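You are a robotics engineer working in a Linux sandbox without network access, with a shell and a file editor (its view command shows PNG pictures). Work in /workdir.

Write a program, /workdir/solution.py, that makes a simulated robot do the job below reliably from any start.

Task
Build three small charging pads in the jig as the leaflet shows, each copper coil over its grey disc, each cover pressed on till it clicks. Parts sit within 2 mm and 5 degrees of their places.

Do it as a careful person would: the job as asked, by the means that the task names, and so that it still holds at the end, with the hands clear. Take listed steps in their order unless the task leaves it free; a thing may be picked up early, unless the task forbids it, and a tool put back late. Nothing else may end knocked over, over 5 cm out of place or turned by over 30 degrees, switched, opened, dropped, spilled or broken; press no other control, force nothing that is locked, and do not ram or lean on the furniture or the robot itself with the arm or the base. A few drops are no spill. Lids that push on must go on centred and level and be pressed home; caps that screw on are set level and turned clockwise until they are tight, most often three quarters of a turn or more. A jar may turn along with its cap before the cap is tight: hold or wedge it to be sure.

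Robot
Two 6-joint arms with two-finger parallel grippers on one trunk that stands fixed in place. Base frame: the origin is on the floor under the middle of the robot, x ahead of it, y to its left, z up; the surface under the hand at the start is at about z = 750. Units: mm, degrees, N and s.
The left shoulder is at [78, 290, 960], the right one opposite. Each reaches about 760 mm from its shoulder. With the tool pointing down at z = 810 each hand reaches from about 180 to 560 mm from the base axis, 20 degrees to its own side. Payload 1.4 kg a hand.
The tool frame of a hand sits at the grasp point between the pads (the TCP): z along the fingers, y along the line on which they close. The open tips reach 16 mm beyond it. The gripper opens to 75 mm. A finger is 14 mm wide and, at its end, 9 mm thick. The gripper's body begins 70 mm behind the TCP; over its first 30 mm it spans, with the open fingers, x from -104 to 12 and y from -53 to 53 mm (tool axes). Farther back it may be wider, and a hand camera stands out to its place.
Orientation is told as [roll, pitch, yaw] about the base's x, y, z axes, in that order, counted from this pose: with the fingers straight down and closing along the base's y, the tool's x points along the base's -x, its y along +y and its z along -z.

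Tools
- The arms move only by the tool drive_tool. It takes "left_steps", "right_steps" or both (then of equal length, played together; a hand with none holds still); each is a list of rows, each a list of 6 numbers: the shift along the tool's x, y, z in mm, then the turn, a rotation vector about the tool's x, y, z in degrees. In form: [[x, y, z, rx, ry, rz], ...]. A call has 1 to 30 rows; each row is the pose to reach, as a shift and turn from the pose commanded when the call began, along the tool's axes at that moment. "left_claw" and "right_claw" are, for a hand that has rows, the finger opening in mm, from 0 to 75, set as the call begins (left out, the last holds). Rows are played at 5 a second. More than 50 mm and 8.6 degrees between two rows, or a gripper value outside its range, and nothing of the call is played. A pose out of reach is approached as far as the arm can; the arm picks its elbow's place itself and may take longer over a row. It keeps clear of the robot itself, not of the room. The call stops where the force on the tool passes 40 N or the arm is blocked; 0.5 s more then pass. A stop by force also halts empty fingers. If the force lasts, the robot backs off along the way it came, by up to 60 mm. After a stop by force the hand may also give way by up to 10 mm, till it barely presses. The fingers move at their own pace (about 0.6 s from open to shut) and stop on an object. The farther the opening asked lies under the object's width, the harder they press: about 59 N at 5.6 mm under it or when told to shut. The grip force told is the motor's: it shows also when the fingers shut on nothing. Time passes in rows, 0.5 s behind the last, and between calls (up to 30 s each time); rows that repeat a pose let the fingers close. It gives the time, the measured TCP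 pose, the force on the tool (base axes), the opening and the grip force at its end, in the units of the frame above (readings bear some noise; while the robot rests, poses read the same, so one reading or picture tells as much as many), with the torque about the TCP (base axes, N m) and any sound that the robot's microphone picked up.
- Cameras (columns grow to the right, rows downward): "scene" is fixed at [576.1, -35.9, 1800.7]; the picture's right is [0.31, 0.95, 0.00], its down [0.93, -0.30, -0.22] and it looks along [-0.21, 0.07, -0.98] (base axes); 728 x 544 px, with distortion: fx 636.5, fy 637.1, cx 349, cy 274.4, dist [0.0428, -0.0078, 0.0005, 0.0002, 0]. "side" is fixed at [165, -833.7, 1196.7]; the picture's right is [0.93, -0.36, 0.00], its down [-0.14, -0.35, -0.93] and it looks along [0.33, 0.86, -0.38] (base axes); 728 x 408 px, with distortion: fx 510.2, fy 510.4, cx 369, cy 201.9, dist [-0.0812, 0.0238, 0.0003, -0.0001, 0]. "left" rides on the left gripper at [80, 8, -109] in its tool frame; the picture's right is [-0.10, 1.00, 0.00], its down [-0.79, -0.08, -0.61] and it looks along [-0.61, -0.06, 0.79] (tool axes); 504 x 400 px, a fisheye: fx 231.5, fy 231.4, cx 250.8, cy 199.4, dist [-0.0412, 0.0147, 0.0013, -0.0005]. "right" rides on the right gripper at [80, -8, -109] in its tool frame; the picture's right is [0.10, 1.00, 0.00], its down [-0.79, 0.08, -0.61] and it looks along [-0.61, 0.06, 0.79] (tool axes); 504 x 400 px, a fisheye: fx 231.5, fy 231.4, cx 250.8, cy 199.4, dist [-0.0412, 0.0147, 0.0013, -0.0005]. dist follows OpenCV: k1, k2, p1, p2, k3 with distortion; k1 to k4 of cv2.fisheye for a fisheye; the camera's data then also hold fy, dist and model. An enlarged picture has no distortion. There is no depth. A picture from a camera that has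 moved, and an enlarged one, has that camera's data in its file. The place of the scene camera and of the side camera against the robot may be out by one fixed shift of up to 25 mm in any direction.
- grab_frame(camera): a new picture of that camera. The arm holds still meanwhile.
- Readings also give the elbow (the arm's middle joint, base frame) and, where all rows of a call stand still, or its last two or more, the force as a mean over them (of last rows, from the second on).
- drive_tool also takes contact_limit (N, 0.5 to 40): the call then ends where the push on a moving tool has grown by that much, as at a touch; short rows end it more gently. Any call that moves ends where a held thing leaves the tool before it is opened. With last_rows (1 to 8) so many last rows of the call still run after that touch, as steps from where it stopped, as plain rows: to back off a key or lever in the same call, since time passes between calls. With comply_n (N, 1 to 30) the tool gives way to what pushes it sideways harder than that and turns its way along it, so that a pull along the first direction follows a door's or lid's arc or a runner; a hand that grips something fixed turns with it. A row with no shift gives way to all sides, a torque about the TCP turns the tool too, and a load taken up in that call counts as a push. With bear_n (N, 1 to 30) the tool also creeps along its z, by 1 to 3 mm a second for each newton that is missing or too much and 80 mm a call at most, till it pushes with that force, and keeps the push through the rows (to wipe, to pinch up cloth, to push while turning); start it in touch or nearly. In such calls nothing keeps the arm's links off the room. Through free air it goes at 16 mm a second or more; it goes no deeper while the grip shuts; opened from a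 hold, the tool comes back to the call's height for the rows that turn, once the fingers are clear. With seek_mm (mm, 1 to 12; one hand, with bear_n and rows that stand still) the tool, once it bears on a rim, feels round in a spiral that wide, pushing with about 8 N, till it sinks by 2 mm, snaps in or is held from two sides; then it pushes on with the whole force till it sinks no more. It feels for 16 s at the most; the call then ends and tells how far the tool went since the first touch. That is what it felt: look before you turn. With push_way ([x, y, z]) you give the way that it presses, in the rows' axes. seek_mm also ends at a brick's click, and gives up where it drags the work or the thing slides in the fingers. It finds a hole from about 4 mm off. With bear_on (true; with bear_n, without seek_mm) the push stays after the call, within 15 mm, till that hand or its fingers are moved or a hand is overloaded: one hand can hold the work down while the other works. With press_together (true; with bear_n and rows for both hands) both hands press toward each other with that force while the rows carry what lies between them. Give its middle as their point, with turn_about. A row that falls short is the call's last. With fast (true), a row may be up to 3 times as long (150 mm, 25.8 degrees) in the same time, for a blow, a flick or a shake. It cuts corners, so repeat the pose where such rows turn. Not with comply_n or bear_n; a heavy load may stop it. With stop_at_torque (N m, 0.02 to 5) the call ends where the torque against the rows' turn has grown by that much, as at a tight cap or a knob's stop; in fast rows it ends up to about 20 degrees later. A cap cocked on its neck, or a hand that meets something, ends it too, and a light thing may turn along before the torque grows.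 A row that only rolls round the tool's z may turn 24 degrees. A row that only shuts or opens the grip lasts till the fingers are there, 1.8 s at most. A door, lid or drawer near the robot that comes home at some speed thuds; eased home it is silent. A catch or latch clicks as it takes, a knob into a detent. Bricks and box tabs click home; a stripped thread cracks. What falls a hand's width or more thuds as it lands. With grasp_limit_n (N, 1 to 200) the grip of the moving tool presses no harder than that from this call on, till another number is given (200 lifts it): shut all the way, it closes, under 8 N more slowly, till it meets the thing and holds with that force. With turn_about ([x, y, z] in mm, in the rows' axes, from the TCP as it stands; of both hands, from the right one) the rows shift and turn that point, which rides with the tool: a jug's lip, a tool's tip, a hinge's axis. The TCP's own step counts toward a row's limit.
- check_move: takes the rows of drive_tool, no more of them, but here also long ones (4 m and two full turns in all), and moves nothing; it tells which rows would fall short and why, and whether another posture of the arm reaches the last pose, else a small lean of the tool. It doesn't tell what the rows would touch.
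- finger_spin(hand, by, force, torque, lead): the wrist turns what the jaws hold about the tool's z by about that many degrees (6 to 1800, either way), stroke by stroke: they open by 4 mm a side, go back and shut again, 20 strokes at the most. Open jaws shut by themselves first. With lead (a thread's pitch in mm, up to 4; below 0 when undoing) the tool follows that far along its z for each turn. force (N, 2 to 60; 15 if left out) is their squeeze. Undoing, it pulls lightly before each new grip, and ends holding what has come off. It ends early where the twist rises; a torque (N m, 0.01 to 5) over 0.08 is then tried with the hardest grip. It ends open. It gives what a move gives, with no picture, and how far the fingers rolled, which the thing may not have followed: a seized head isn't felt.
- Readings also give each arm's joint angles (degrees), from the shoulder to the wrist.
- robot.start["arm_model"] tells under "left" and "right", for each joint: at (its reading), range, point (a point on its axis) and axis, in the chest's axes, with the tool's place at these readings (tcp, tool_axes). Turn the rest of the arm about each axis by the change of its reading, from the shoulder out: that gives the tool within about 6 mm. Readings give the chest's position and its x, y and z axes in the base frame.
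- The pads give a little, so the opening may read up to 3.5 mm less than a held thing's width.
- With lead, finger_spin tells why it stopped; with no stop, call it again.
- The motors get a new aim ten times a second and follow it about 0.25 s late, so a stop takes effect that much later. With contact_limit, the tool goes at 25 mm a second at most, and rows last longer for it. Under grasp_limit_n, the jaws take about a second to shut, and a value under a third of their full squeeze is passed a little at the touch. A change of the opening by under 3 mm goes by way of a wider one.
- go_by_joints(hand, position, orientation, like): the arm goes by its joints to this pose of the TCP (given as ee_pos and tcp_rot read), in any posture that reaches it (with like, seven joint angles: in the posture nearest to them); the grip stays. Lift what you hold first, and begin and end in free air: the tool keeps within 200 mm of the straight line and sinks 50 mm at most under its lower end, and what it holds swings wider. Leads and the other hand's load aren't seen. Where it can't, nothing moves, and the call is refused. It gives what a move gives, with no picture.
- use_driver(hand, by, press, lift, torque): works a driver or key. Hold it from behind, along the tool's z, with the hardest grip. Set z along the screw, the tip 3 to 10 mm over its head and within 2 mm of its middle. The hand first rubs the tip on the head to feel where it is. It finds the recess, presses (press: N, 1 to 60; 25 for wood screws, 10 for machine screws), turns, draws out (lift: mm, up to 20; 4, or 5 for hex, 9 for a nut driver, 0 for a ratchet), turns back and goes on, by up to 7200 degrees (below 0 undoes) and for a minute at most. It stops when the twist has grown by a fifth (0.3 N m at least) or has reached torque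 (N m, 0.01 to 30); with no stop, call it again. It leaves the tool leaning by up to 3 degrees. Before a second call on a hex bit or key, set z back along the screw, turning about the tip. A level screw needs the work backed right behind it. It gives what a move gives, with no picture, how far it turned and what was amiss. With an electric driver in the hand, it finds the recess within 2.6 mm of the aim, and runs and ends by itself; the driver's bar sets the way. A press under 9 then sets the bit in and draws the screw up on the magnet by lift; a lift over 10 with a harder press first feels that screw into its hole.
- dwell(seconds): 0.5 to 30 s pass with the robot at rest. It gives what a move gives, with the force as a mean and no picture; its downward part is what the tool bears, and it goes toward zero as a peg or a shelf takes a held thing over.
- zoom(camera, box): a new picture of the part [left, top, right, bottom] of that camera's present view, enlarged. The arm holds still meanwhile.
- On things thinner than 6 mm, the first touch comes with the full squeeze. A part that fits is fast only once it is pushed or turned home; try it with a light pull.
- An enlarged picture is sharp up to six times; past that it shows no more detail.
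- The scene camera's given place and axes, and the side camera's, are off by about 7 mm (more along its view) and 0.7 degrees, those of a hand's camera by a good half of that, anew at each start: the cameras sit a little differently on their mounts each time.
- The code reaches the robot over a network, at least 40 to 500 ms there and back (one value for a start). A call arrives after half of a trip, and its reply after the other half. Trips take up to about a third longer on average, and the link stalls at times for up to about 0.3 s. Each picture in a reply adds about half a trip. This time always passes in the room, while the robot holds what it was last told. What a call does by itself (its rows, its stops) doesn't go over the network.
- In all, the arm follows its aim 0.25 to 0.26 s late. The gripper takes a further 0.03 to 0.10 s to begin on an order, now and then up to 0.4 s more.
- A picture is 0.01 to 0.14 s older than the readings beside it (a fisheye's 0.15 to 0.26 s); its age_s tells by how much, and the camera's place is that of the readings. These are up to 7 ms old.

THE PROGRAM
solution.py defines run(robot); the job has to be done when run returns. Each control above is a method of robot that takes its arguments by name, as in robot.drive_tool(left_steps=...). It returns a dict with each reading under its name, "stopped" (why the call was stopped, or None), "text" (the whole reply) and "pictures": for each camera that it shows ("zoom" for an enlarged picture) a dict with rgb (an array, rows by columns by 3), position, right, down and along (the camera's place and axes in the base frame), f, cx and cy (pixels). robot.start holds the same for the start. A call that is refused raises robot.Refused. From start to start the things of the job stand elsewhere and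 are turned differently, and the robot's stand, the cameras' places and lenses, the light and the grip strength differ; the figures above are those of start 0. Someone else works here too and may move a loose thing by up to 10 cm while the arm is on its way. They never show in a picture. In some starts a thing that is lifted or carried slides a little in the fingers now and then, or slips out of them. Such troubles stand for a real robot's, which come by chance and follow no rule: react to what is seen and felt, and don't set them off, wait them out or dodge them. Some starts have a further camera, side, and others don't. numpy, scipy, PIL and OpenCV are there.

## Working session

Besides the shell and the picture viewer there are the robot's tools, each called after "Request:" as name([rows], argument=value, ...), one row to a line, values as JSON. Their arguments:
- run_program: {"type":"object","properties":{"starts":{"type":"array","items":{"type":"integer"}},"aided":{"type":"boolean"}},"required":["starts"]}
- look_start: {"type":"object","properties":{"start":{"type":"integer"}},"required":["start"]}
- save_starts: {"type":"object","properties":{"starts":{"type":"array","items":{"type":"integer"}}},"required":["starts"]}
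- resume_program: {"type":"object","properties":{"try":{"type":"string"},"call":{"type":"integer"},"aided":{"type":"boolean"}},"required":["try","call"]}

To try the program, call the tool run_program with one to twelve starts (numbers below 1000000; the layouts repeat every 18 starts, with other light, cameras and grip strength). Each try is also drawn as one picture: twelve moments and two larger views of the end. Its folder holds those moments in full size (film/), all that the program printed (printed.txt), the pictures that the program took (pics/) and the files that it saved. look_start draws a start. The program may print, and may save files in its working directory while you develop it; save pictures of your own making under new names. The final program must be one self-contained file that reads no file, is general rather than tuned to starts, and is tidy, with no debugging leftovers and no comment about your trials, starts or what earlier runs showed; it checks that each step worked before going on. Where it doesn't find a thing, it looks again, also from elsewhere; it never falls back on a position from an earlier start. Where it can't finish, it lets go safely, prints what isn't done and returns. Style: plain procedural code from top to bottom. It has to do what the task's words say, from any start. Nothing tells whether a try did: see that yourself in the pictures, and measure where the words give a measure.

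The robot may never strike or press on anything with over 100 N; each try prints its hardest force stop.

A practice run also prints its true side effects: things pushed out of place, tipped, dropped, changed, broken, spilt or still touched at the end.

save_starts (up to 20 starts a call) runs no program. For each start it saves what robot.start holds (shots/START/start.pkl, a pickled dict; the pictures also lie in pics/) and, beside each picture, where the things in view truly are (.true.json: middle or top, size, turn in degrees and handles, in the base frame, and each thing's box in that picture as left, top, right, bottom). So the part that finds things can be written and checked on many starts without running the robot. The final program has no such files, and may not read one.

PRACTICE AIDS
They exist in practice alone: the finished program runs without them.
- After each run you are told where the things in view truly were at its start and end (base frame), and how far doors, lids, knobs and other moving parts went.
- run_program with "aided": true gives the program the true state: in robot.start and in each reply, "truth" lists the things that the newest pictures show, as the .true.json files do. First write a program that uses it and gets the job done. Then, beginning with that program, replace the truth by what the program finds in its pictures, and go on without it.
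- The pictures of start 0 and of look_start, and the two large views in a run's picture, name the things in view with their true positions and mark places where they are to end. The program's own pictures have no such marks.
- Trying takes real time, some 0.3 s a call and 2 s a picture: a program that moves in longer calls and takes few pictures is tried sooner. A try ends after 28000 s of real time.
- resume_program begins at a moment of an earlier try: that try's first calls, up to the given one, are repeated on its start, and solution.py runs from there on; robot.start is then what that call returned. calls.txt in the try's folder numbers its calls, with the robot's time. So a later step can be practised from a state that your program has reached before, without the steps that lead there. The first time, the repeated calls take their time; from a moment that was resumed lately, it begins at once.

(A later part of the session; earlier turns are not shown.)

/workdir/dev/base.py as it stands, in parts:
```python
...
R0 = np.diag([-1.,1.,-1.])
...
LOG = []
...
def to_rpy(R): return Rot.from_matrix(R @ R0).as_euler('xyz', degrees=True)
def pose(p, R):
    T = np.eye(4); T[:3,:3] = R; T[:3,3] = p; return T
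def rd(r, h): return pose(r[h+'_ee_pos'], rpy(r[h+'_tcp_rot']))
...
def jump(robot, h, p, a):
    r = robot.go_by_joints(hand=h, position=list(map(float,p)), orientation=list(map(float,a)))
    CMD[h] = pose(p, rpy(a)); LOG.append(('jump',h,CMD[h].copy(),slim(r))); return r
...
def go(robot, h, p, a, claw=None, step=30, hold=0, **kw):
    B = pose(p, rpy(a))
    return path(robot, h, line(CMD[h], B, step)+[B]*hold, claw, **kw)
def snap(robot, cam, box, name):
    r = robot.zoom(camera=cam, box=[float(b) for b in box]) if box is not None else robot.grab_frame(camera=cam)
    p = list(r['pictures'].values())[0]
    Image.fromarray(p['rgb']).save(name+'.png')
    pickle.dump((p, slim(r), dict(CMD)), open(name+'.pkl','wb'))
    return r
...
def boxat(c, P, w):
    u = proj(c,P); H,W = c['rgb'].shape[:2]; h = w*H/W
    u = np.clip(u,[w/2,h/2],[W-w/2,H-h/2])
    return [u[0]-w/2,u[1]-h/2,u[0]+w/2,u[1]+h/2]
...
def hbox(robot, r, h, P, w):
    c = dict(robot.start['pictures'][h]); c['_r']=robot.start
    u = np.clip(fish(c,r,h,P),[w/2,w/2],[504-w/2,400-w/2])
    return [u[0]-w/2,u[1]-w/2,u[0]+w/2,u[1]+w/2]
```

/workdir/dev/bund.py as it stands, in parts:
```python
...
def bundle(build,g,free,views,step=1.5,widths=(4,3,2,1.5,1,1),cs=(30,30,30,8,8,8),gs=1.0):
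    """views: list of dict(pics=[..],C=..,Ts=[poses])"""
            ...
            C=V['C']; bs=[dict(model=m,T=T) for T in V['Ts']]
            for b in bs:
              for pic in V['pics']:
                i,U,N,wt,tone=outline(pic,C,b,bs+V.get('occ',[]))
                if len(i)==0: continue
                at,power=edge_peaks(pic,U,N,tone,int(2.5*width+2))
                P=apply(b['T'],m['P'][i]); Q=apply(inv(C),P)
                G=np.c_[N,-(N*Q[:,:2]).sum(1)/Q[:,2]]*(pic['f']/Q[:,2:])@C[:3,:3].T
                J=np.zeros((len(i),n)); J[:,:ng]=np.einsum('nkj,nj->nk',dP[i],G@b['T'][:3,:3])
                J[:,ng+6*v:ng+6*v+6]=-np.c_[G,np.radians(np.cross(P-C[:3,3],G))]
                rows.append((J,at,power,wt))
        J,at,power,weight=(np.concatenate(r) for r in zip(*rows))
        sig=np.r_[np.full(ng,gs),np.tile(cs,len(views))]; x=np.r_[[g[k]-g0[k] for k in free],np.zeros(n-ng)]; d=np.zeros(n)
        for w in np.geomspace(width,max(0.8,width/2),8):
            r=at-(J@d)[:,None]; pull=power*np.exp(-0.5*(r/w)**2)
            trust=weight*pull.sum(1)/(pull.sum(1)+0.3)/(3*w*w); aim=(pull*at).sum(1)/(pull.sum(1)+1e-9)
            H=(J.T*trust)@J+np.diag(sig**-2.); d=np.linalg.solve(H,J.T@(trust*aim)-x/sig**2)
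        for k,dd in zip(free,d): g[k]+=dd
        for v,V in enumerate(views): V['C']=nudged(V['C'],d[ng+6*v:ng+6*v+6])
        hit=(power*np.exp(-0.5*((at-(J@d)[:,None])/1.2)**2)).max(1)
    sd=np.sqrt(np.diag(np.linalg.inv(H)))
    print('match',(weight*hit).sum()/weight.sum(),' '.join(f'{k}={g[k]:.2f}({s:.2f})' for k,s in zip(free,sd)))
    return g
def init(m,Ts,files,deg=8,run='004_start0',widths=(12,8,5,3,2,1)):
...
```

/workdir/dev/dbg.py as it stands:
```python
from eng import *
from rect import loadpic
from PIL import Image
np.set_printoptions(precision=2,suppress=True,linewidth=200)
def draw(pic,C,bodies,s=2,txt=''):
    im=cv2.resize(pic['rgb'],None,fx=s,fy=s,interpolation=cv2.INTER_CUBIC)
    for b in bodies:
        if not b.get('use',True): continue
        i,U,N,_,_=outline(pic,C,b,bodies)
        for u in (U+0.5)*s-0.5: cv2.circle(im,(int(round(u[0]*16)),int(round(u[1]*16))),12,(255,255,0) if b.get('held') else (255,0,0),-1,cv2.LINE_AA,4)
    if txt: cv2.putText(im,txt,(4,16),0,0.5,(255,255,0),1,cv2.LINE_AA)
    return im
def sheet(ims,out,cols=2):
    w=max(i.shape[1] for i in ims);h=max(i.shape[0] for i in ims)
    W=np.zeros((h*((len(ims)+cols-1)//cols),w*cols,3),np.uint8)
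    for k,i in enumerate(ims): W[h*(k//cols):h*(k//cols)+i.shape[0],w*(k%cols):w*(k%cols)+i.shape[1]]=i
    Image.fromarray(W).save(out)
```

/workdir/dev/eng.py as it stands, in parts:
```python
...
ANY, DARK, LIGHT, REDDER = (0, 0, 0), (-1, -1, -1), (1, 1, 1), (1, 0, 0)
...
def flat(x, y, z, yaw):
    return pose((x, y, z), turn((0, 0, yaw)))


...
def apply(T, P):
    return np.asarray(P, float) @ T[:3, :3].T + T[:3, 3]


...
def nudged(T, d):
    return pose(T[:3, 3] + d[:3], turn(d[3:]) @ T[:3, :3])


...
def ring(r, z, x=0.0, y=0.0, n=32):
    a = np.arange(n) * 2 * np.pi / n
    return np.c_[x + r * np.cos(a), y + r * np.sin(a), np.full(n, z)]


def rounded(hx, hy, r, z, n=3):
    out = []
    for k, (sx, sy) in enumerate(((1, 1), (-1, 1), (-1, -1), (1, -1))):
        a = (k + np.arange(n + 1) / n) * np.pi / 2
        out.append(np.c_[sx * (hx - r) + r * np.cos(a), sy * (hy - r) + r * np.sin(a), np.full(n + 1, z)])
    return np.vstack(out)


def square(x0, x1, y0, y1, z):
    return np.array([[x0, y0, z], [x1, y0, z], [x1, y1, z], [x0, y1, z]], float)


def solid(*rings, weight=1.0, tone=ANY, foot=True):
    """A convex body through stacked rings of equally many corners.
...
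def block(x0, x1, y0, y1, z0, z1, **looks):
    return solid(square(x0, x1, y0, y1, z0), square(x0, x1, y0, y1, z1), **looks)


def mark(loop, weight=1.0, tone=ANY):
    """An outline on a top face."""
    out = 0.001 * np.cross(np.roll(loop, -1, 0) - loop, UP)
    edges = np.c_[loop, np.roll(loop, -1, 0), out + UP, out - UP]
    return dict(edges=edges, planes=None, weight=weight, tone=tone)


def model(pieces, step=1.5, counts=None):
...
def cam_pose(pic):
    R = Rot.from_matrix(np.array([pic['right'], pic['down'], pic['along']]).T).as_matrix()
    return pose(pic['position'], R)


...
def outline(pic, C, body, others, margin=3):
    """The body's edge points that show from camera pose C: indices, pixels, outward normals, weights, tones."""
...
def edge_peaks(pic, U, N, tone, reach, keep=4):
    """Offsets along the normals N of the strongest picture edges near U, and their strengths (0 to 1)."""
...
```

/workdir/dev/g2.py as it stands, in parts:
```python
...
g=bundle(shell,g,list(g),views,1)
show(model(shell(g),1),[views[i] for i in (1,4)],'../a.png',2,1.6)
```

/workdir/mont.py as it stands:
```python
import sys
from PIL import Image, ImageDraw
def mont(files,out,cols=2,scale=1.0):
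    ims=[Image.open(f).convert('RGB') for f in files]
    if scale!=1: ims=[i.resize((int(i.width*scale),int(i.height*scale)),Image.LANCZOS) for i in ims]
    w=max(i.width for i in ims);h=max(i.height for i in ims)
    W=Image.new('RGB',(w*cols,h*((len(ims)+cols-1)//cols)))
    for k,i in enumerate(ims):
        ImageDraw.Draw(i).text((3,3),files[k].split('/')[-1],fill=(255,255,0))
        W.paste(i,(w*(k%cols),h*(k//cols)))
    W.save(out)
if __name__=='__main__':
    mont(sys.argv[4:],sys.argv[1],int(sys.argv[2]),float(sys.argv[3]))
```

View /workdir/a.png

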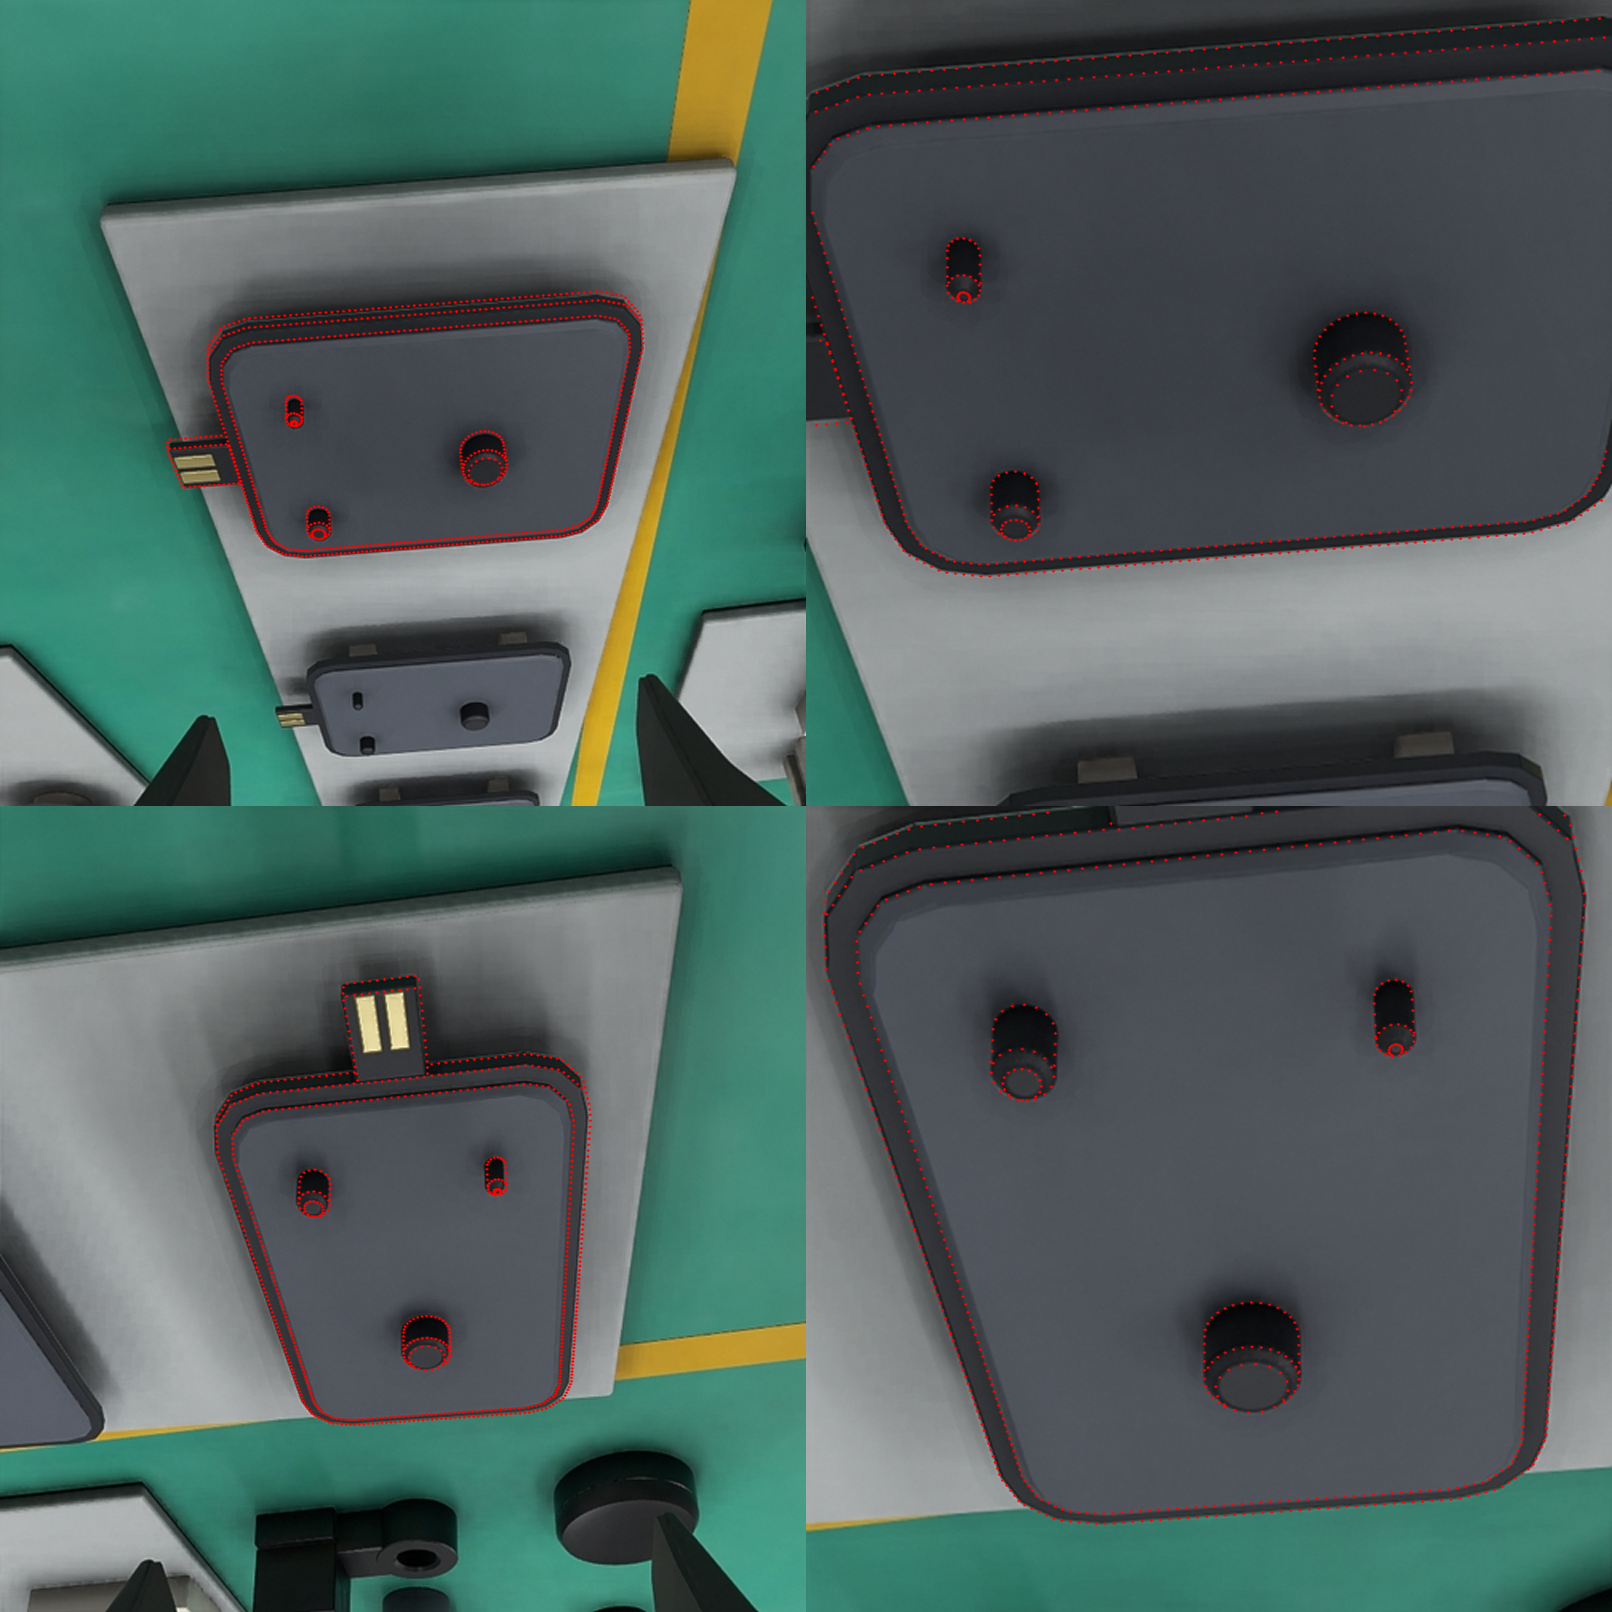

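```bash
cd /workdir; cat dev/base.py > solution.py; cat >> solution.py <<'E'
def run(robot):
    jump(robot,'right',[300,-450,950],[0,0,0])
    jump(robot,'left',[300,450,950],[0,0,0])
    tr={}
    for t in robot.start['truth']: tr.setdefault(t['name'],[]).append(t['centre'])
    sc = robot.start['pictures']['scene']
    for nm in ('ferrite disc','copper coil','circuit board','top cover'):
        snap(robot,'scene',boxat(sc,tr[nm][1],120),'scene_'+nm.split()[1])
    side = robot.start['pictures']['side']
    for nm in ('ferrite disc','copper coil','circuit board','top cover'):
        snap(robot,'side',boxat(side,tr[nm][1],120),'side_'+nm.split()[1])
    J=np.array(tr['circuit board'][1])-[110,0,0]
    for h,s in (('left',1),('right',-1)):
        jump(robot,h,[J[0]+20,J[1]+s*205,850],[0,0,0])
        for w in (75,55,35,15):
            go(robot,h,[J[0]+20,J[1]+s*205,830],[0,0,0],claw=w,hold=4)
            snap(robot,h,[172,110,332,270],f'fin_{h}_{w}')
            if w<40: snap(robot,h,[210,140,294,224],f'finz_{h}_{w}')
        def view(P,yaw,pitch,z,back,w,name):
            R = Rot.from_euler('z',yaw,degrees=True).as_matrix()@Rot.from_euler('y',-pitch,degrees=True).as_matrix()@R0
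            d = np.array([np.cos(np.radians(yaw)),np.sin(np.radians(yaw))])
            p = [P[0]+back*d[0],P[1]+back*d[1],z]
            r = go(robot,h,p,to_rpy(R),hold=2,claw=75)
            snap(robot,h,hbox(robot,r,h,P,w),name)
            snap(robot,h,[102,20,402,320],name+'_w')
        P=tr['ferrite disc' if s>0 else 'copper coil'][1]
        view(P,-s*10,25,825,-10,110,f'peg_{h}_0')
        view(P,-s*40,30,825,-30,110,f'peg_{h}_1')
        view(P,-s*20,40,830,-60,90,f'peg_{h}_2')
        jump(robot,h,[300,s*450,950],[0,0,0])
    pickle.dump((robot.start,LOG),open('log.pkl','wb'))
E
```

```text
(no output)
```

Request:
run_program(starts=[0,4,6], aided=true)

```text
start 0: the program ran to its end; ended at 43 s after 52 calls; force stops 0; side effects: none; picture: runs/005_start0/film.png
truly, at the start (base frame, mm): bottom shell middle [365.0, 333.0, 771.0], turned -4.0 degrees; ferrite disc middle [526.0, 177.0, 767.0], turned -90.0 degrees; copper coil middle [528.0, -51.0, 767.0], turned -90.0 degrees; circuit board middle [450.0, 86.0, 768.0], turned -90.0 degrees; bottom shell middle [465.0, 326.0, 771.0], turned -4.0 degrees; ferrite disc middle [527.0, 101.0, 767.0], turned -90.0 degrees; copper coil middle [529.0, -127.0, 767.0], turned -90.0 degrees; circuit board middle [451.0, -14.0, 768.0], turned -90.0 degrees; bottom shell middle [565.0, 320.0, 771.0], turned -4.0 degrees; ferrite disc middle [527.0, 25.0, 767.0], turned -90.0 degrees; copper coil middle [529.0, -203.0, 767.0], turned -90.0 degrees; circuit board middle [452.0, -114.0, 768.0], turned -90.0 degrees; top cover middle [364.0, -322.0, 771.0], turned -4.0 degrees; top cover middle [463.0, -329.0, 771.0], turned -4.0 degrees; top cover middle [563.0, -336.0, 771.0],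 turned -4.0 degrees; peg board middle [498.0, -14.0, 761.0], turned -90.0 degrees
truly, at the end (base frame, mm): bottom shell middle [365.0, 333.0, 771.0], turned -4.0 degrees; ferrite disc middle [526.0, 177.0, 767.0], turned -90.0 degrees; copper coil middle [528.0, -51.0, 767.0], turned -90.0 degrees; circuit board middle [450.0, 86.0, 768.0], turned -90.0 degrees; bottom shell middle [465.0, 326.0, 771.0], turned -4.0 degrees; ferrite disc middle [527.0, 101.0, 767.0], turned -90.0 degrees; copper coil middle [529.0, -127.0, 767.0], turned -90.0 degrees; circuit board middle [451.0, -14.0, 768.0], turned -90.0 degrees; bottom shell middle [565.0, 320.0, 771.0], turned -4.0 degrees; ferrite disc middle [527.0, 25.0, 767.0], turned -90.0 degrees; copper coil middle [529.0, -203.0, 767.0], turned -90.0 degrees; circuit board middle [452.0, -114.0, 768.0], turned -90.0 degrees; top cover middle [364.0, -322.0, 771.0], turned -4.0 degrees; top cover middle [463.0, -329.0, 771.0], turned -4.0 degrees; top cover middle [563.0, -336.0, 771.0], turned -4.0 degrees; post cap middle [325.0, 445.0, 757.0], turned -90.0 degrees

start 4: the program ran to its end; ended at 65 s after 52 calls; force stops 0; side effects: none; picture: runs/005_start4/film.png
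truly, at the start (base frame, mm): bottom shell middle [299.0, 305.0, 771.0], turned -3.0 degrees; ferrite disc middle [493.0, 192.0, 767.0], turned -89.0 degrees; copper coil middle [495.0, -36.0, 767.0], turned -89.0 degrees; circuit board middle [417.0, 101.0, 768.0], turned -89.0 degrees; bottom shell middle [399.0, 300.0, 771.0], turned -3.0 degrees; ferrite disc middle [494.0, 116.0, 767.0], turned -89.0 degrees; copper coil middle [496.0, -112.0, 767.0], turned -89.0 degrees; circuit board middle [418.0, 1.0, 768.0], turned -89.0 degrees; bottom shell middle [499.0, 295.0, 771.0], turned -3.0 degrees; ferrite disc middle [494.0, 40.0, 767.0], turned -89.0 degrees; copper coil middle [497.0, -188.0, 767.0], turned -89.0 degrees; circuit board middle [419.0, -99.0, 768.0], turned -89.0 degrees; top cover middle [264.0, -307.0, 771.0], turned -1.0 degrees; top cover middle [364.0, -308.0, 771.0], turned -1.0 degrees; top cover middle [464.0, -309.0, 771.0], turned -1.0 degrees; shell board middle [399.0, 307.0, 758.0], turned -93.0 degrees
truly, at the end (base frame, mm): bottom shell middle [299.0, 305.0, 771.0], turned -3.0 degrees; ferrite disc middle [493.0, 192.0, 767.0], turned -89.0 degrees; copper coil middle [495.0, -36.0, 767.0], turned -89.0 degrees; circuit board middle [417.0, 101.0, 768.0], turned -89.0 degrees; bottom shell middle [399.0, 300.0, 771.0], turned -3.0 degrees; ferrite disc middle [494.0, 116.0, 767.0], turned -89.0 degrees; copper coil middle [496.0, -112.0, 767.0], turned -89.0 degrees; circuit board middle [418.0, 1.0, 768.0], turned -89.0 degrees; bottom shell middle [499.0, 295.0, 771.0], turned -3.0 degrees; ferrite disc middle [494.0, 40.0, 767.0], turned -89.0 degrees; copper coil middle [497.0, -188.0, 767.0], turned -89.0 degrees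; circuit board middle [419.0, -99.0, 768.0], turned -89.0 degrees; top cover middle [264.0, -307.0, 771.0], turned -1.0 degrees; top cover middle [364.0, -308.0, 771.0], turned -1.0 degrees; top cover middle [464.0, -309.0, 771.0], turned -1.0 degrees; post cap middle [275.0, 445.0, 757.0], turned -90.0 degrees

start 6: the program ran to its end; ended at 43 s after 52 calls; force stops 0; side effects: none; picture: runs/005_start6/film.png
truly, at the start (base frame, mm): bottom shell middle [373.0, 256.0, 771.0], turned 1.0 degrees; ferrite disc middle [542.0, 141.0, 767.0], turned -91.0 degrees; copper coil middle [539.0, -87.0, 767.0], turned -91.0 degrees; circuit board middle [464.0, 52.0, 768.0], turned -91.0 degrees; bottom shell middle [473.0, 257.0, 771.0], turned 1.0 degrees; ferrite disc middle [541.0, 65.0, 767.0], turned -91.0 degrees; copper coil middle [538.0, -163.0, 767.0], turned -91.0 degrees; circuit board middle [463.0, -48.0, 768.0], turned -91.0 degrees; bottom shell middle [573.0, 259.0, 771.0], turned 1.0 degrees; ferrite disc middle [540.0, -11.0, 767.0], turned -91.0 degrees; copper coil middle [537.0, -239.0, 767.0], turned -91.0 degrees; circuit board middle [461.0, -148.0, 768.0], turned -91.0 degrees; top cover middle [328.0, -371.0, 771.0], turned 4.0 degrees; top cover middle [427.0, -364.0, 771.0], turned 4.0 degrees; top cover middle [527.0, -357.0, 771.0], turned 4.0 degrees; cover board middle [427.0, -364.0, 758.0], turned -86.0 degrees
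truly, at the end (base frame, mm): bottom shell middle [373.0, 256.0, 771.0], turned 1.0 degrees; ferrite disc middle [542.0, 141.0, 767.0], turned -91.0 degrees; copper coil middle [539.0, -87.0, 767.0], turned -91.0 degrees; circuit board middle [464.0, 52.0, 768.0], turned -91.0 degrees; bottom shell middle [473.0, 257.0, 771.0], turned 1.0 degrees; ferrite disc middle [541.0, 65.0, 767.0], turned -91.0 degrees; copper coil middle [538.0, -163.0, 767.0], turned -91.0 degrees; circuit board middle [463.0, -48.0, 768.0], turned -91.0 degrees; bottom shell middle [573.0, 259.0, 771.0], turned 1.0 degrees; ferrite disc middle [540.0, -11.0, 767.0], turned -91.0 degrees; copper coil middle [537.0, -239.0, 767.0], turned -91.0 degrees; circuit board middle [461.0, -148.0, 768.0], turned -91.0 degrees; top cover middle [328.0, -371.0, 771.0], turned 4.0 degrees; top cover middle [427.0, -364.0, 771.0], turned 4.0 degrees; top cover middle [527.0, -357.0, 771.0], turned 4.0 degrees; post cap middle [325.0, 395.0, 757.0], turned -90.0 degrees
```

```bash
cd /workdir/runs; python3 /workdir/mont.py /workdir/a.png 4 0.8 005_start4/fin_left_75.png 005_start4/finz_left_35.png 005_start6/fin_right_55.png 005_start6/finz_right_15.png 005_start4/peg_left_1.png 005_start6/peg_left_2.png 005_start4/peg_right_1_w.png 005_start6/peg_right_2.png
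```

```text
(no output)
```

View /workdir/a.png

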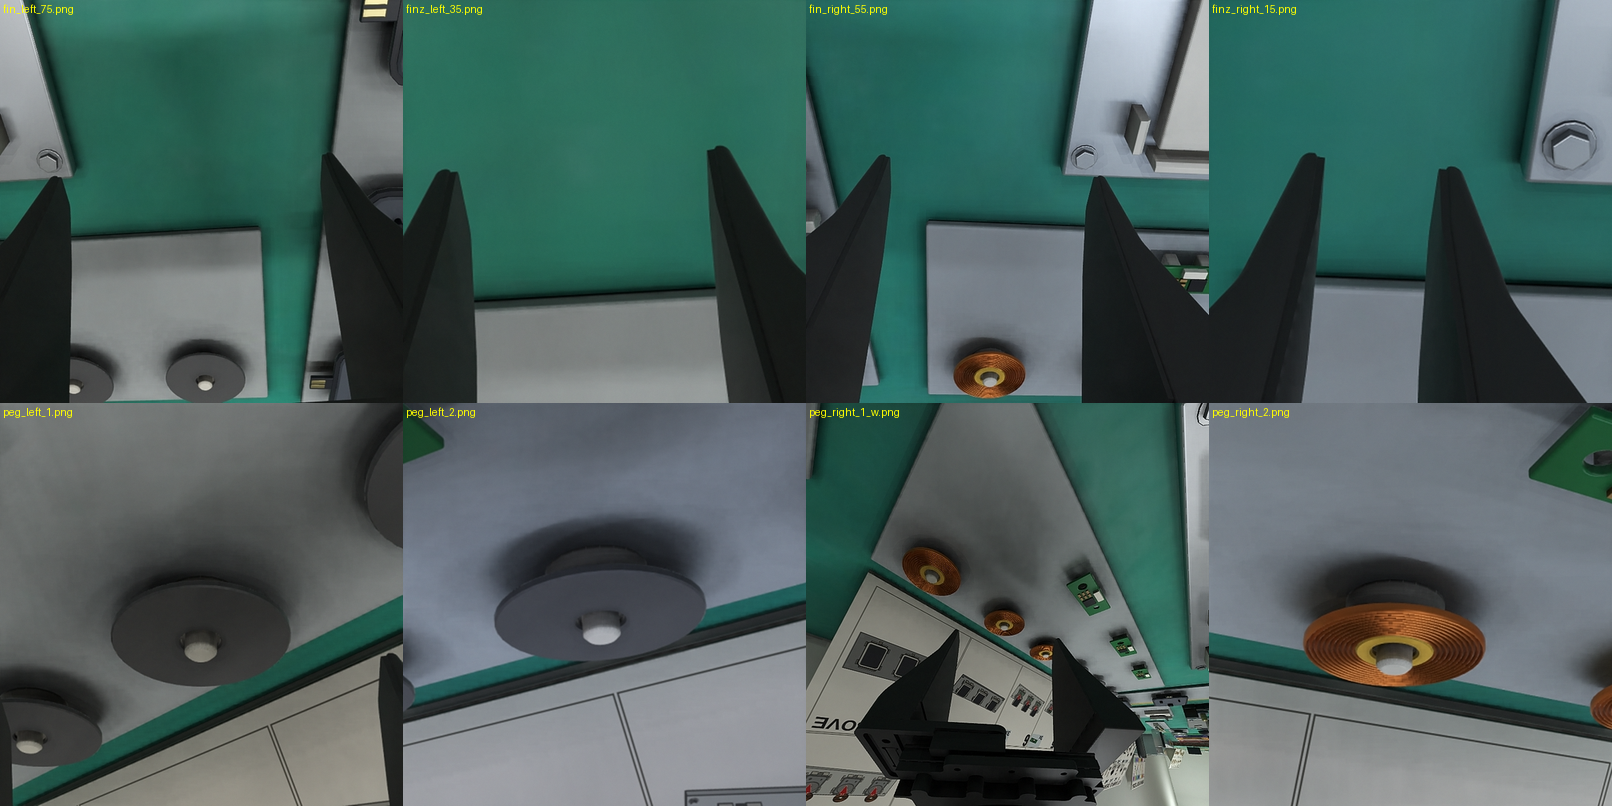

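```bash
cd /workdir/dev; cat > g3.py <<'E'
from bund import *
import pickle
from base import rd
def rim(pts,out):
    pts=np.array(pts,float); n=len(pts)-1
    # always a silhouette: one face looks at the camera side, one away
    e=np.c_[pts[:-1],pts[1:],np.tile(np.array([0.6,0,-0.8])+0.001*np.array(out),(n,1)),np.tile(-np.array([0.6,0,-0.8])+0.001*np.array(out),(n,1))]
    return dict(edges=e,planes=None,weight=1.0,tone=DARK)
def fing(g,s):
    y=g['y0']
    m=lambda P:[(a,s*(b+y),c) for a,b,c in P]
    return [rim(m([(7,0,16),(g['xb'],0,g['zb']),(g['x2'],0,-10),(g['x3'],0,-25)]),(0,-s,0)),
            rim(m([(7,0,16),(7,1.2,16)]),(0.6,0,0.8)),
            rim(m([(g['xo'],g['t0'],13),(g['xo'],g['t1'],g['z1']),(g['xo'],g['t2'],-30)]),(0,s,0))]
g=dict(y0=0,xb=-7,zb=16,x2=-33,x3=-52,xo=7,t0=4,t1=8,z1=-8,t2=22)
# both fingers as one model; the second is the mirror, placed by T
views=[]
for st in (0,4,6):
  for h in ('left','right'):
    V=dict(items=[])
    for f in ('fin_%s_75','fin_%s_55','fin_%s_35','finz_%s_35'):
        p,r,_=pickle.load(open(f'../runs/005_start{st}/{f%h}.pkl','rb'))
        V['items'].append((p,r[h+'_gripper_width'])); V['C']=V['C0']=inv(rd(r,h))@cam_pose(p)
    views.append(V)
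free=list(g); ng=len(free); g0=dict(g)
for V in views:
    p,w=V['items'][0]
    bs=[dict(model=model(fing(g,s),1),T=pose((0,s*w/2,0)),sigma=np.zeros(6)) for s in (1,-1)]
    V['C']=fit([p],V['C'],[5,5,5,.5,.5,.5],bs,(25,15,10,6,4))
for width in (14,10,8,6,4,3,2,1.5,1,1):
    rows=[];n=ng+6*len(views)
    for s in (1,-1):
        m=model(fing(g,s),1); dP=np.stack([(model(fing({**g,k:g[k]+0.02},s),1,m['counts'])['P']-m['P'])/0.02 for k in free],1)
        for v,V in enumerate(views):
            C=V['C']
            for pic,w in V['items']:
                b=dict(model=m,T=pose((0,s*w/2,0)))
                i,U,N,wt,tone=outline(pic,C,b,[])
                at,power=edge_peaks(pic,U,N,tone,int(2.5*width+2)); power=power**3
                P=apply(b['T'],m['P'][i]); Q=apply(inv(C),P)
                G=np.c_[N,-(N*Q[:,:2]).sum(1)/Q[:,2]]*(pic['f']/Q[:,2:])@C[:3,:3].T
                J=np.zeros((len(i),n)); J[:,:ng]=np.einsum('nkj,nj->nk',dP[i],G)
                J[:,ng+6*v:ng+6*v+6]=-np.c_[G,np.radians(np.cross(P-C[:3,3],G))]
                rows.append((J,at,power,wt))
    J,at,power,weight=(np.concatenate(r) for r in zip(*rows))
    sig=np.r_[np.full(ng,3),np.tile([3,3,3,.3,.3,.3],len(views))]; x=np.r_[[g[k]-g0[k] for k in free],np.concatenate([gap(V['C0'],V['C']) for V in views])]; d=np.zeros(n)
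    for w in np.geomspace(width,max(0.8,width/2),8):
        r=at-(J@d)[:,None]; pull=power*np.exp(-0.5*(r/w)**2)
        trust=weight*pull.sum(1)/(pull.sum(1)+0.1)/(3*min(w,2)**2); aim=(pull*at).sum(1)/(pull.sum(1)+1e-9)
        H=(J.T*trust)@J+np.diag(sig**-2.); d=np.linalg.solve(H,J.T@(trust*aim)-x/sig**2)
    for k,dd in zip(free,d): g[k]+=dd
    for v,V in enumerate(views): V['C']=nudged(V['C'],d[ng+6*v:ng+6*v+6])
sd=np.sqrt(np.diag(np.linalg.inv(H)))
print(' '.join(f'{k}={g[k]:.2f}({s:.2f})' for k,s in zip(free,sd)))
for V in views: print(gap(V['C0'],V['C']),[w for p,w in V['items']])
sheet([draw(p,V['C'],[dict(model=model(fing(g,s),1),T=pose((0,s*w/2,0))) for s in (1,-1)],1.3) for V in (views[0],views[5]) for p,w in V['items'][::3]],'../a.png',2)
E
python3 g3.py
```

```text
Traceback (most recent call last):
  File "/workdir/dev/g3.py", line 23, in <module>
    V['items'].append((p,r[h+'_gripper_width'])); V['C']=V['C0']=inv(rd(r,h))@cam_pose(p)
                         ~^^^^^^^^^^^^^^^^^^^^
KeyError: 'left_gripper_width'
```

View /workdir/a.png

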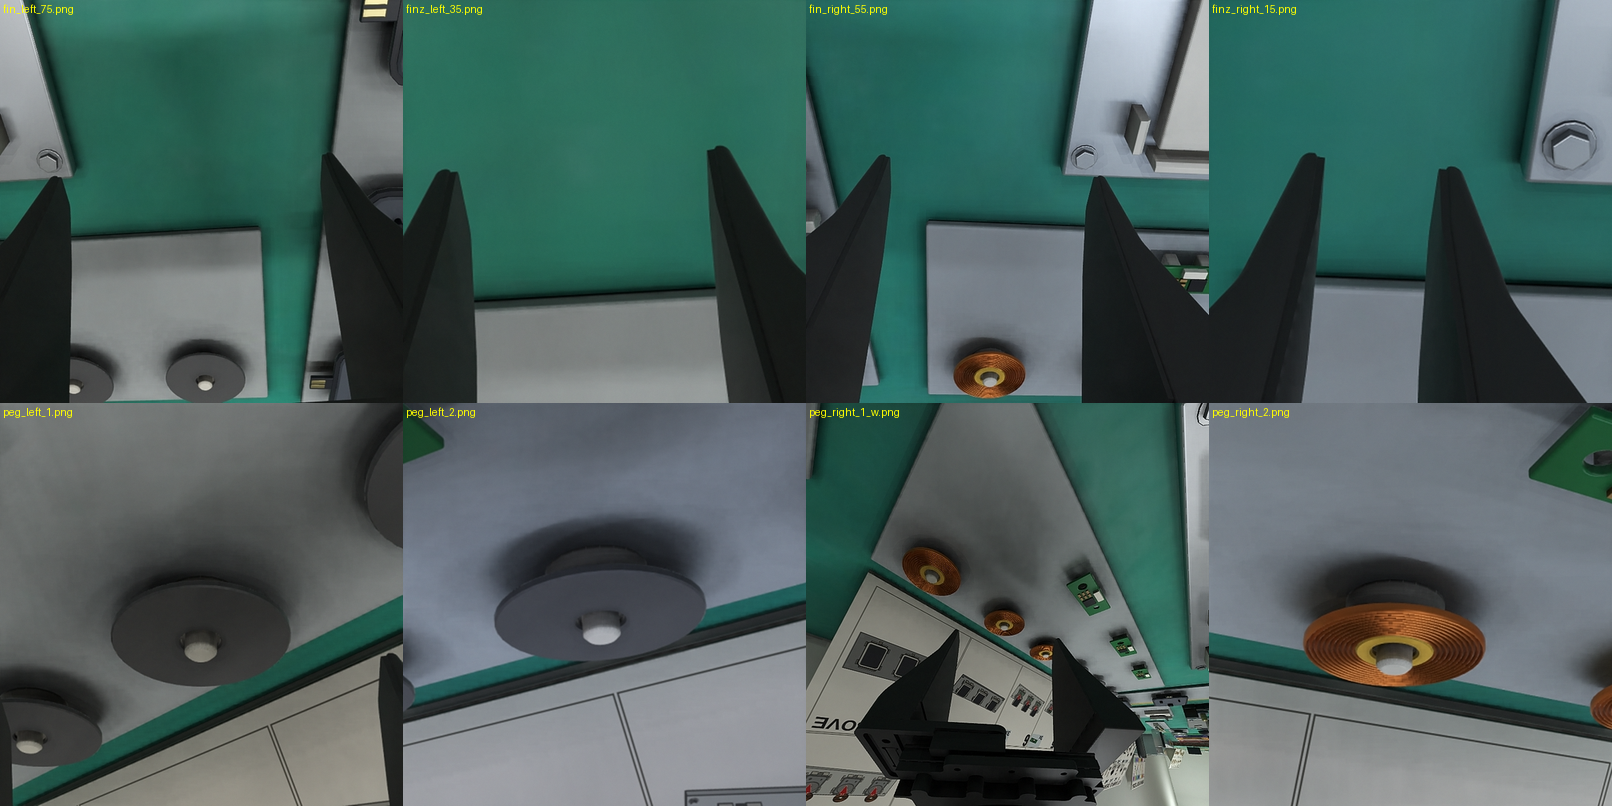

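```bash
cd /workdir/dev; python3 - <<'E'
s=open('g3.py').read()
s=s.replace("""        V['items'].append((p,r[h+'_gripper_width'])); V['C']=V['C0']=inv(rd(r,h))@cam_pose(p)
""","""        S,L=pickle.load(open(f'../runs/005_start{st}/log.pkl','rb'))
        w=[x[3][h+'_gripper_width'] for x in L if x[0]=='path' and x[1]==h and abs(x[3][h+'_gripper_width']-int(f[-2:]))<3][0]
        V['items'].append((p,w)); V['C']=V['C0']=inv(rd(S,h))@cam_pose(S['pictures'][h])
    print(list(r),V['C0'][:3,3])
""")
open('g3.py','w').write(s)
E
python3 g3.py
```

```text
['stopped', '5.77 times; it has an f, cx and cy of its own', 'truth'] [  79.89    8.91 -111.28]
['stopped', '5.77 times; it has an f, cx and cy of its own', 'truth'] [  80.28   -9.13 -111.72]
['stopped', '5.77 times; it has an f, cx and cy of its own', 'truth'] [  80.02    8.75 -110.75]
['stopped', '5.77 times; it has an f, cx and cy of its own', 'truth'] [  80.36   -9.13 -110.97]
['stopped', '5.77 times; it has an f, cx and cy of its own', 'truth'] [  80.8     8.69 -110.94]
['stopped', '5.77 times; it has an f, cx and cy of its own', 'truth'] [  78.75   -9.02 -111.8 ]
y0=0.17(0.02) xb=-4.89(0.14) zb=15.63(0.20) x2=-23.97(0.19) x3=-31.76(0.23) xo=7.80(0.11) t0=3.09(0.06) t1=7.47(0.05) z1=-12.01(0.23) t2=14.87(0.11)
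[-0.48 -0.27  3.22 -0.33 -0.14  0.33] [75.1, 54.9, 35.0, 35.0]
[-4.62  1.99  3.42  0.01  0.01 -0.36] [75.1, 55.3, 35.0, 35.0]
[ 4.31  0.5  -3.52 -0.3   0.05 -0.11] [74.9, 55.1, 34.9, 34.9]
[-1.9  -1.31  0.83 -0.1   0.29 -0.41] [75.1, 55.0, 35.0, 35.0]
[-1.96  0.18  8.25 -0.13  0.4   0.31] [75.0, 54.9, 35.1, 35.1]
[ 1.58  4.45  5.61  0.35  0.09 -0.73] [74.8, 55.0, 34.9, 34.9]
```

View /workdir/a.png

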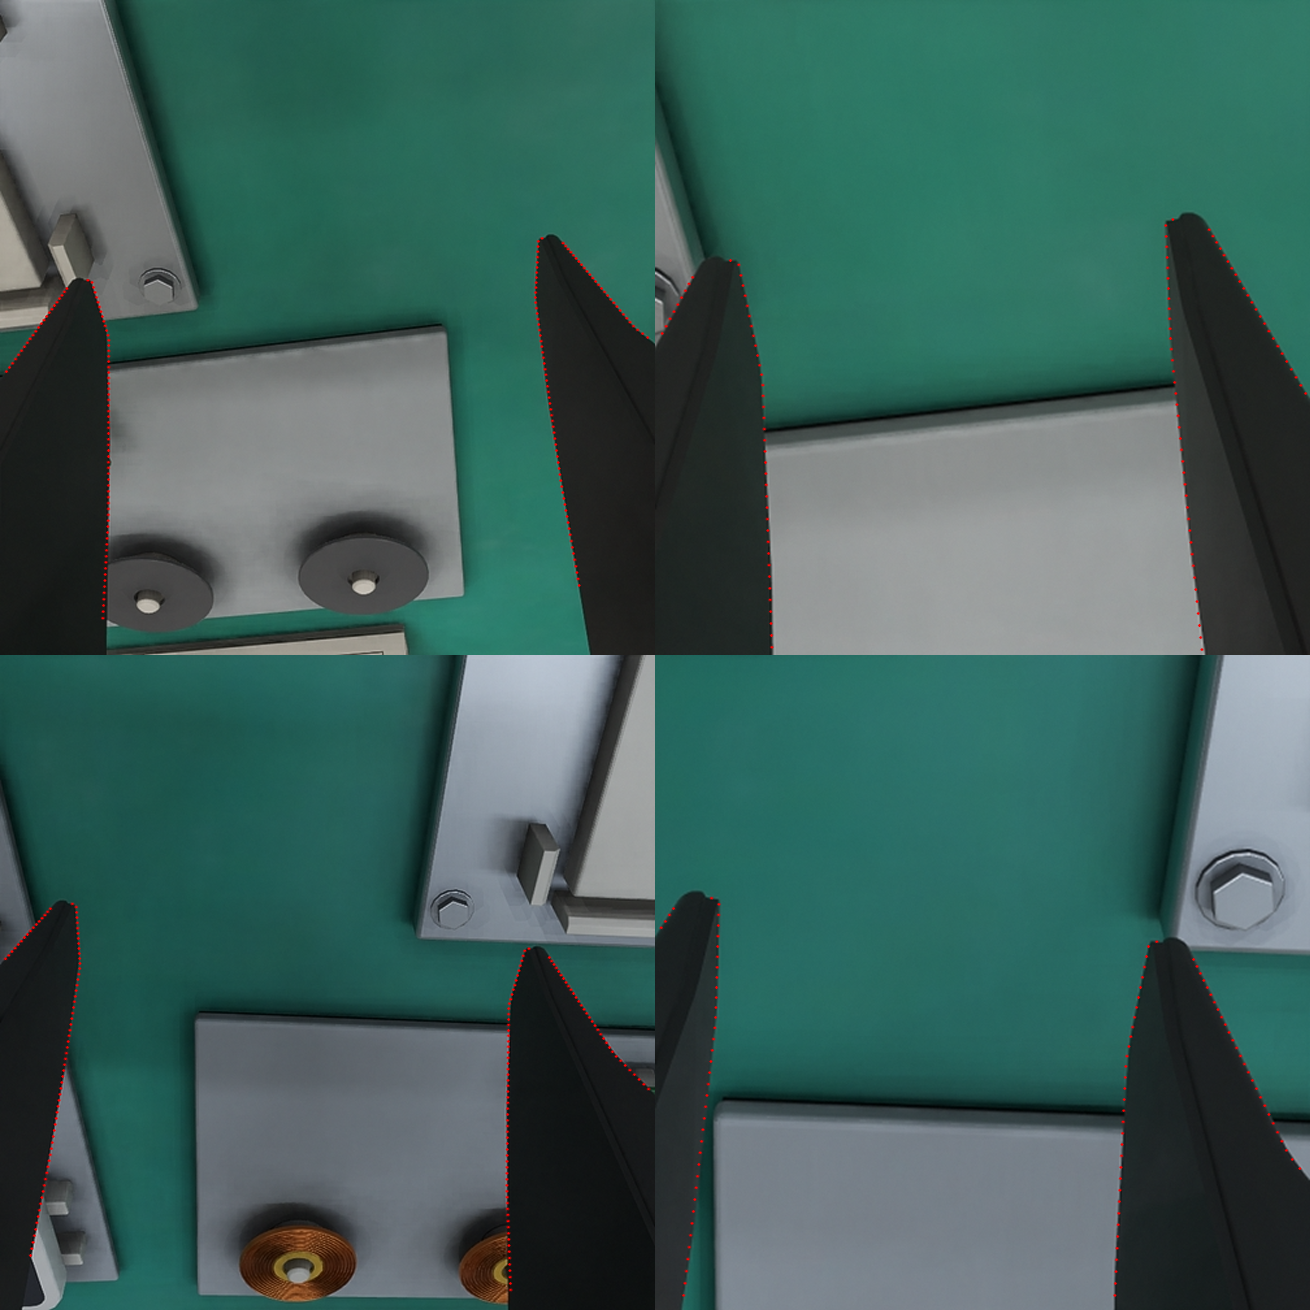

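```bash
cd /workdir/dev
cat > g4.py <<'E'
from bund import *
def cover(g):
    return [solid(rounded(39,28,9,0),rounded(39,28,9,g['h']-g['c']),rounded(39-g['d'],28-g['d'],9-g['d'],g['h']),tone=ANY),
      mark(rounded(g['ix'],g['iy'],g['ir'],g['h']+0.05),tone=DARK),
      mark(square(-g['b1'],g['b1'],-g['b2'],g['b3'],g['bz']),tone=REDDER),
      mark(square(-g['b1'],g['b1'],-g['b2'],g['b3'],g['bz']),weight=0)]
g=dict(h=9.5,c=1,d=1,ix=34,iy=23,ir=5,b1=52.5,b2=240,b3=40,bz=-11)
Ts=[flat(364,-322,766,86)]
fs=['cover_19','cover_20','cover_21','cover_22','side_cover']
views=init(model(cover(g),1),Ts,fs)
F=[k for k in g if k!='b2']
g=bundle(cover,g,F,views,1,(8,6,5,4,3,2,1.5,1,1))
views=init(model(cover(g),1),Ts,fs)
g=bundle(cover,g,F,views,1)
ims=[draw(V['pics'][0],V['C'],[dict(model=model(cover(g),1),T=Ts[0])],1.3) for V in views[1:3]]
def pcb(g):
    z=g['t']+0.03
    return [block(-g['hx'],g['hx'],-22,22,0,g['t'],tone=(-1,0,0)),mark(ring(g['ra'],z,g['x'],g['y'],12)),mark(ring(g['rb'],z,g['x'],-g['y'],12)),
      block(g['w0'],g['w1'],-g['wy'],g['wy'],z,g['wz'],tone=REDDER),block(g['c0'],g['c1'],g['c2'],g['c3'],z,g['cz'],tone=DARK)]
g=dict(t=1.6,hx=8.5,ra=2,rb=3,x=0,y=14,w0=-8,w1=-4,wy=5,wz=4.6,c0=-2,c1=6,c2=0,c3=8,cz=2.6)
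Ts=[flat(450,86,766,0)]
views=init(model(pcb(g),1),Ts,['pcb_09','pcb_10','pcb_11'],widths=(20,12,8,5,3,2))
g=bundle(pcb,g,list(g),views,1,(10,8,6,5,4,3,2,1.5,1,1))
ims+=[draw(V['pics'][0],V['C'],[dict(model=model(pcb(g),1),T=Ts[0])],1.3) for V in views[:3:2]]
sheet(ims,'../a.png',2)
E
python3 g4.py
```

```text
cover_19 0.66 [ 8.86 -4.54 -1.46  3.4   1.46 -0.39]
cover_20 0.6 [ 7.71 -0.2  -2.02  2.35  1.86  0.92]
cover_21 0.62 [ 4.31 -7.64  1.88  2.41  2.12 -0.54]
cover_22 0.6 [ 5.39  4.36 -6.23  2.61  1.5   0.15]
side_cover 0.52 [16.78  8.43  8.03  0.48 -0.88  0.  ]
match 0.709842263412095 h=10.01(0.10) c=2.24(0.33) d=0.51(0.04) ix=34.07(0.04) iy=22.97(0.03) ir=4.88(0.13) b1=52.77(0.05) b3=39.89(0.05) bz=-11.28(0.09)
cover_19 0.78 [ 9.86 -3.83 -0.55  3.18  1.74 -0.4 ]
cover_20 0.71 [ 7.43  0.2  -0.93  2.24  1.95  0.86]
cover_21 0.71 [ 4.84 -7.61  1.24  2.14  2.32 -0.53]
cover_22 0.69 [ 6.38  4.41 -4.56  2.48  1.92  0.13]
side_cover 0.65 [18.12  7.37 12.09  0.41 -0.47 -0.13]
match 0.7101772230958772 h=9.99(0.10) c=2.44(0.33) d=0.51(0.04) ix=34.06(0.04) iy=22.97(0.03) ir=4.88(0.13) b1=52.76(0.05) b3=39.88(0.05) bz=-11.29(0.09)
pcb_09 0.58 [-4.15  0.48 -3.62 -0.41 -3.08 -2.26]
pcb_10 0.59 [-6.82 -0.01 -8.63 -0.61 -3.73 -1.98]
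pcb_11 0.54 [-0.32 -5.53  1.35  0.47 -2.95 -1.1 ]
match 0.6637553522928028 t=1.36(0.07) hx=8.42(0.05) ra=2.13(0.05) rb=3.11(0.04) x=-0.07(0.05) y=14.08(0.05) w0=-8.31(0.08) w1=-4.15(0.09) wy=5.48(0.05) wz=4.45(0.11) c0=-1.92(0.07) c1=5.99(0.08) c2=-0.03(0.07) c3=7.97(0.06) cz=2.70(0.12)
```

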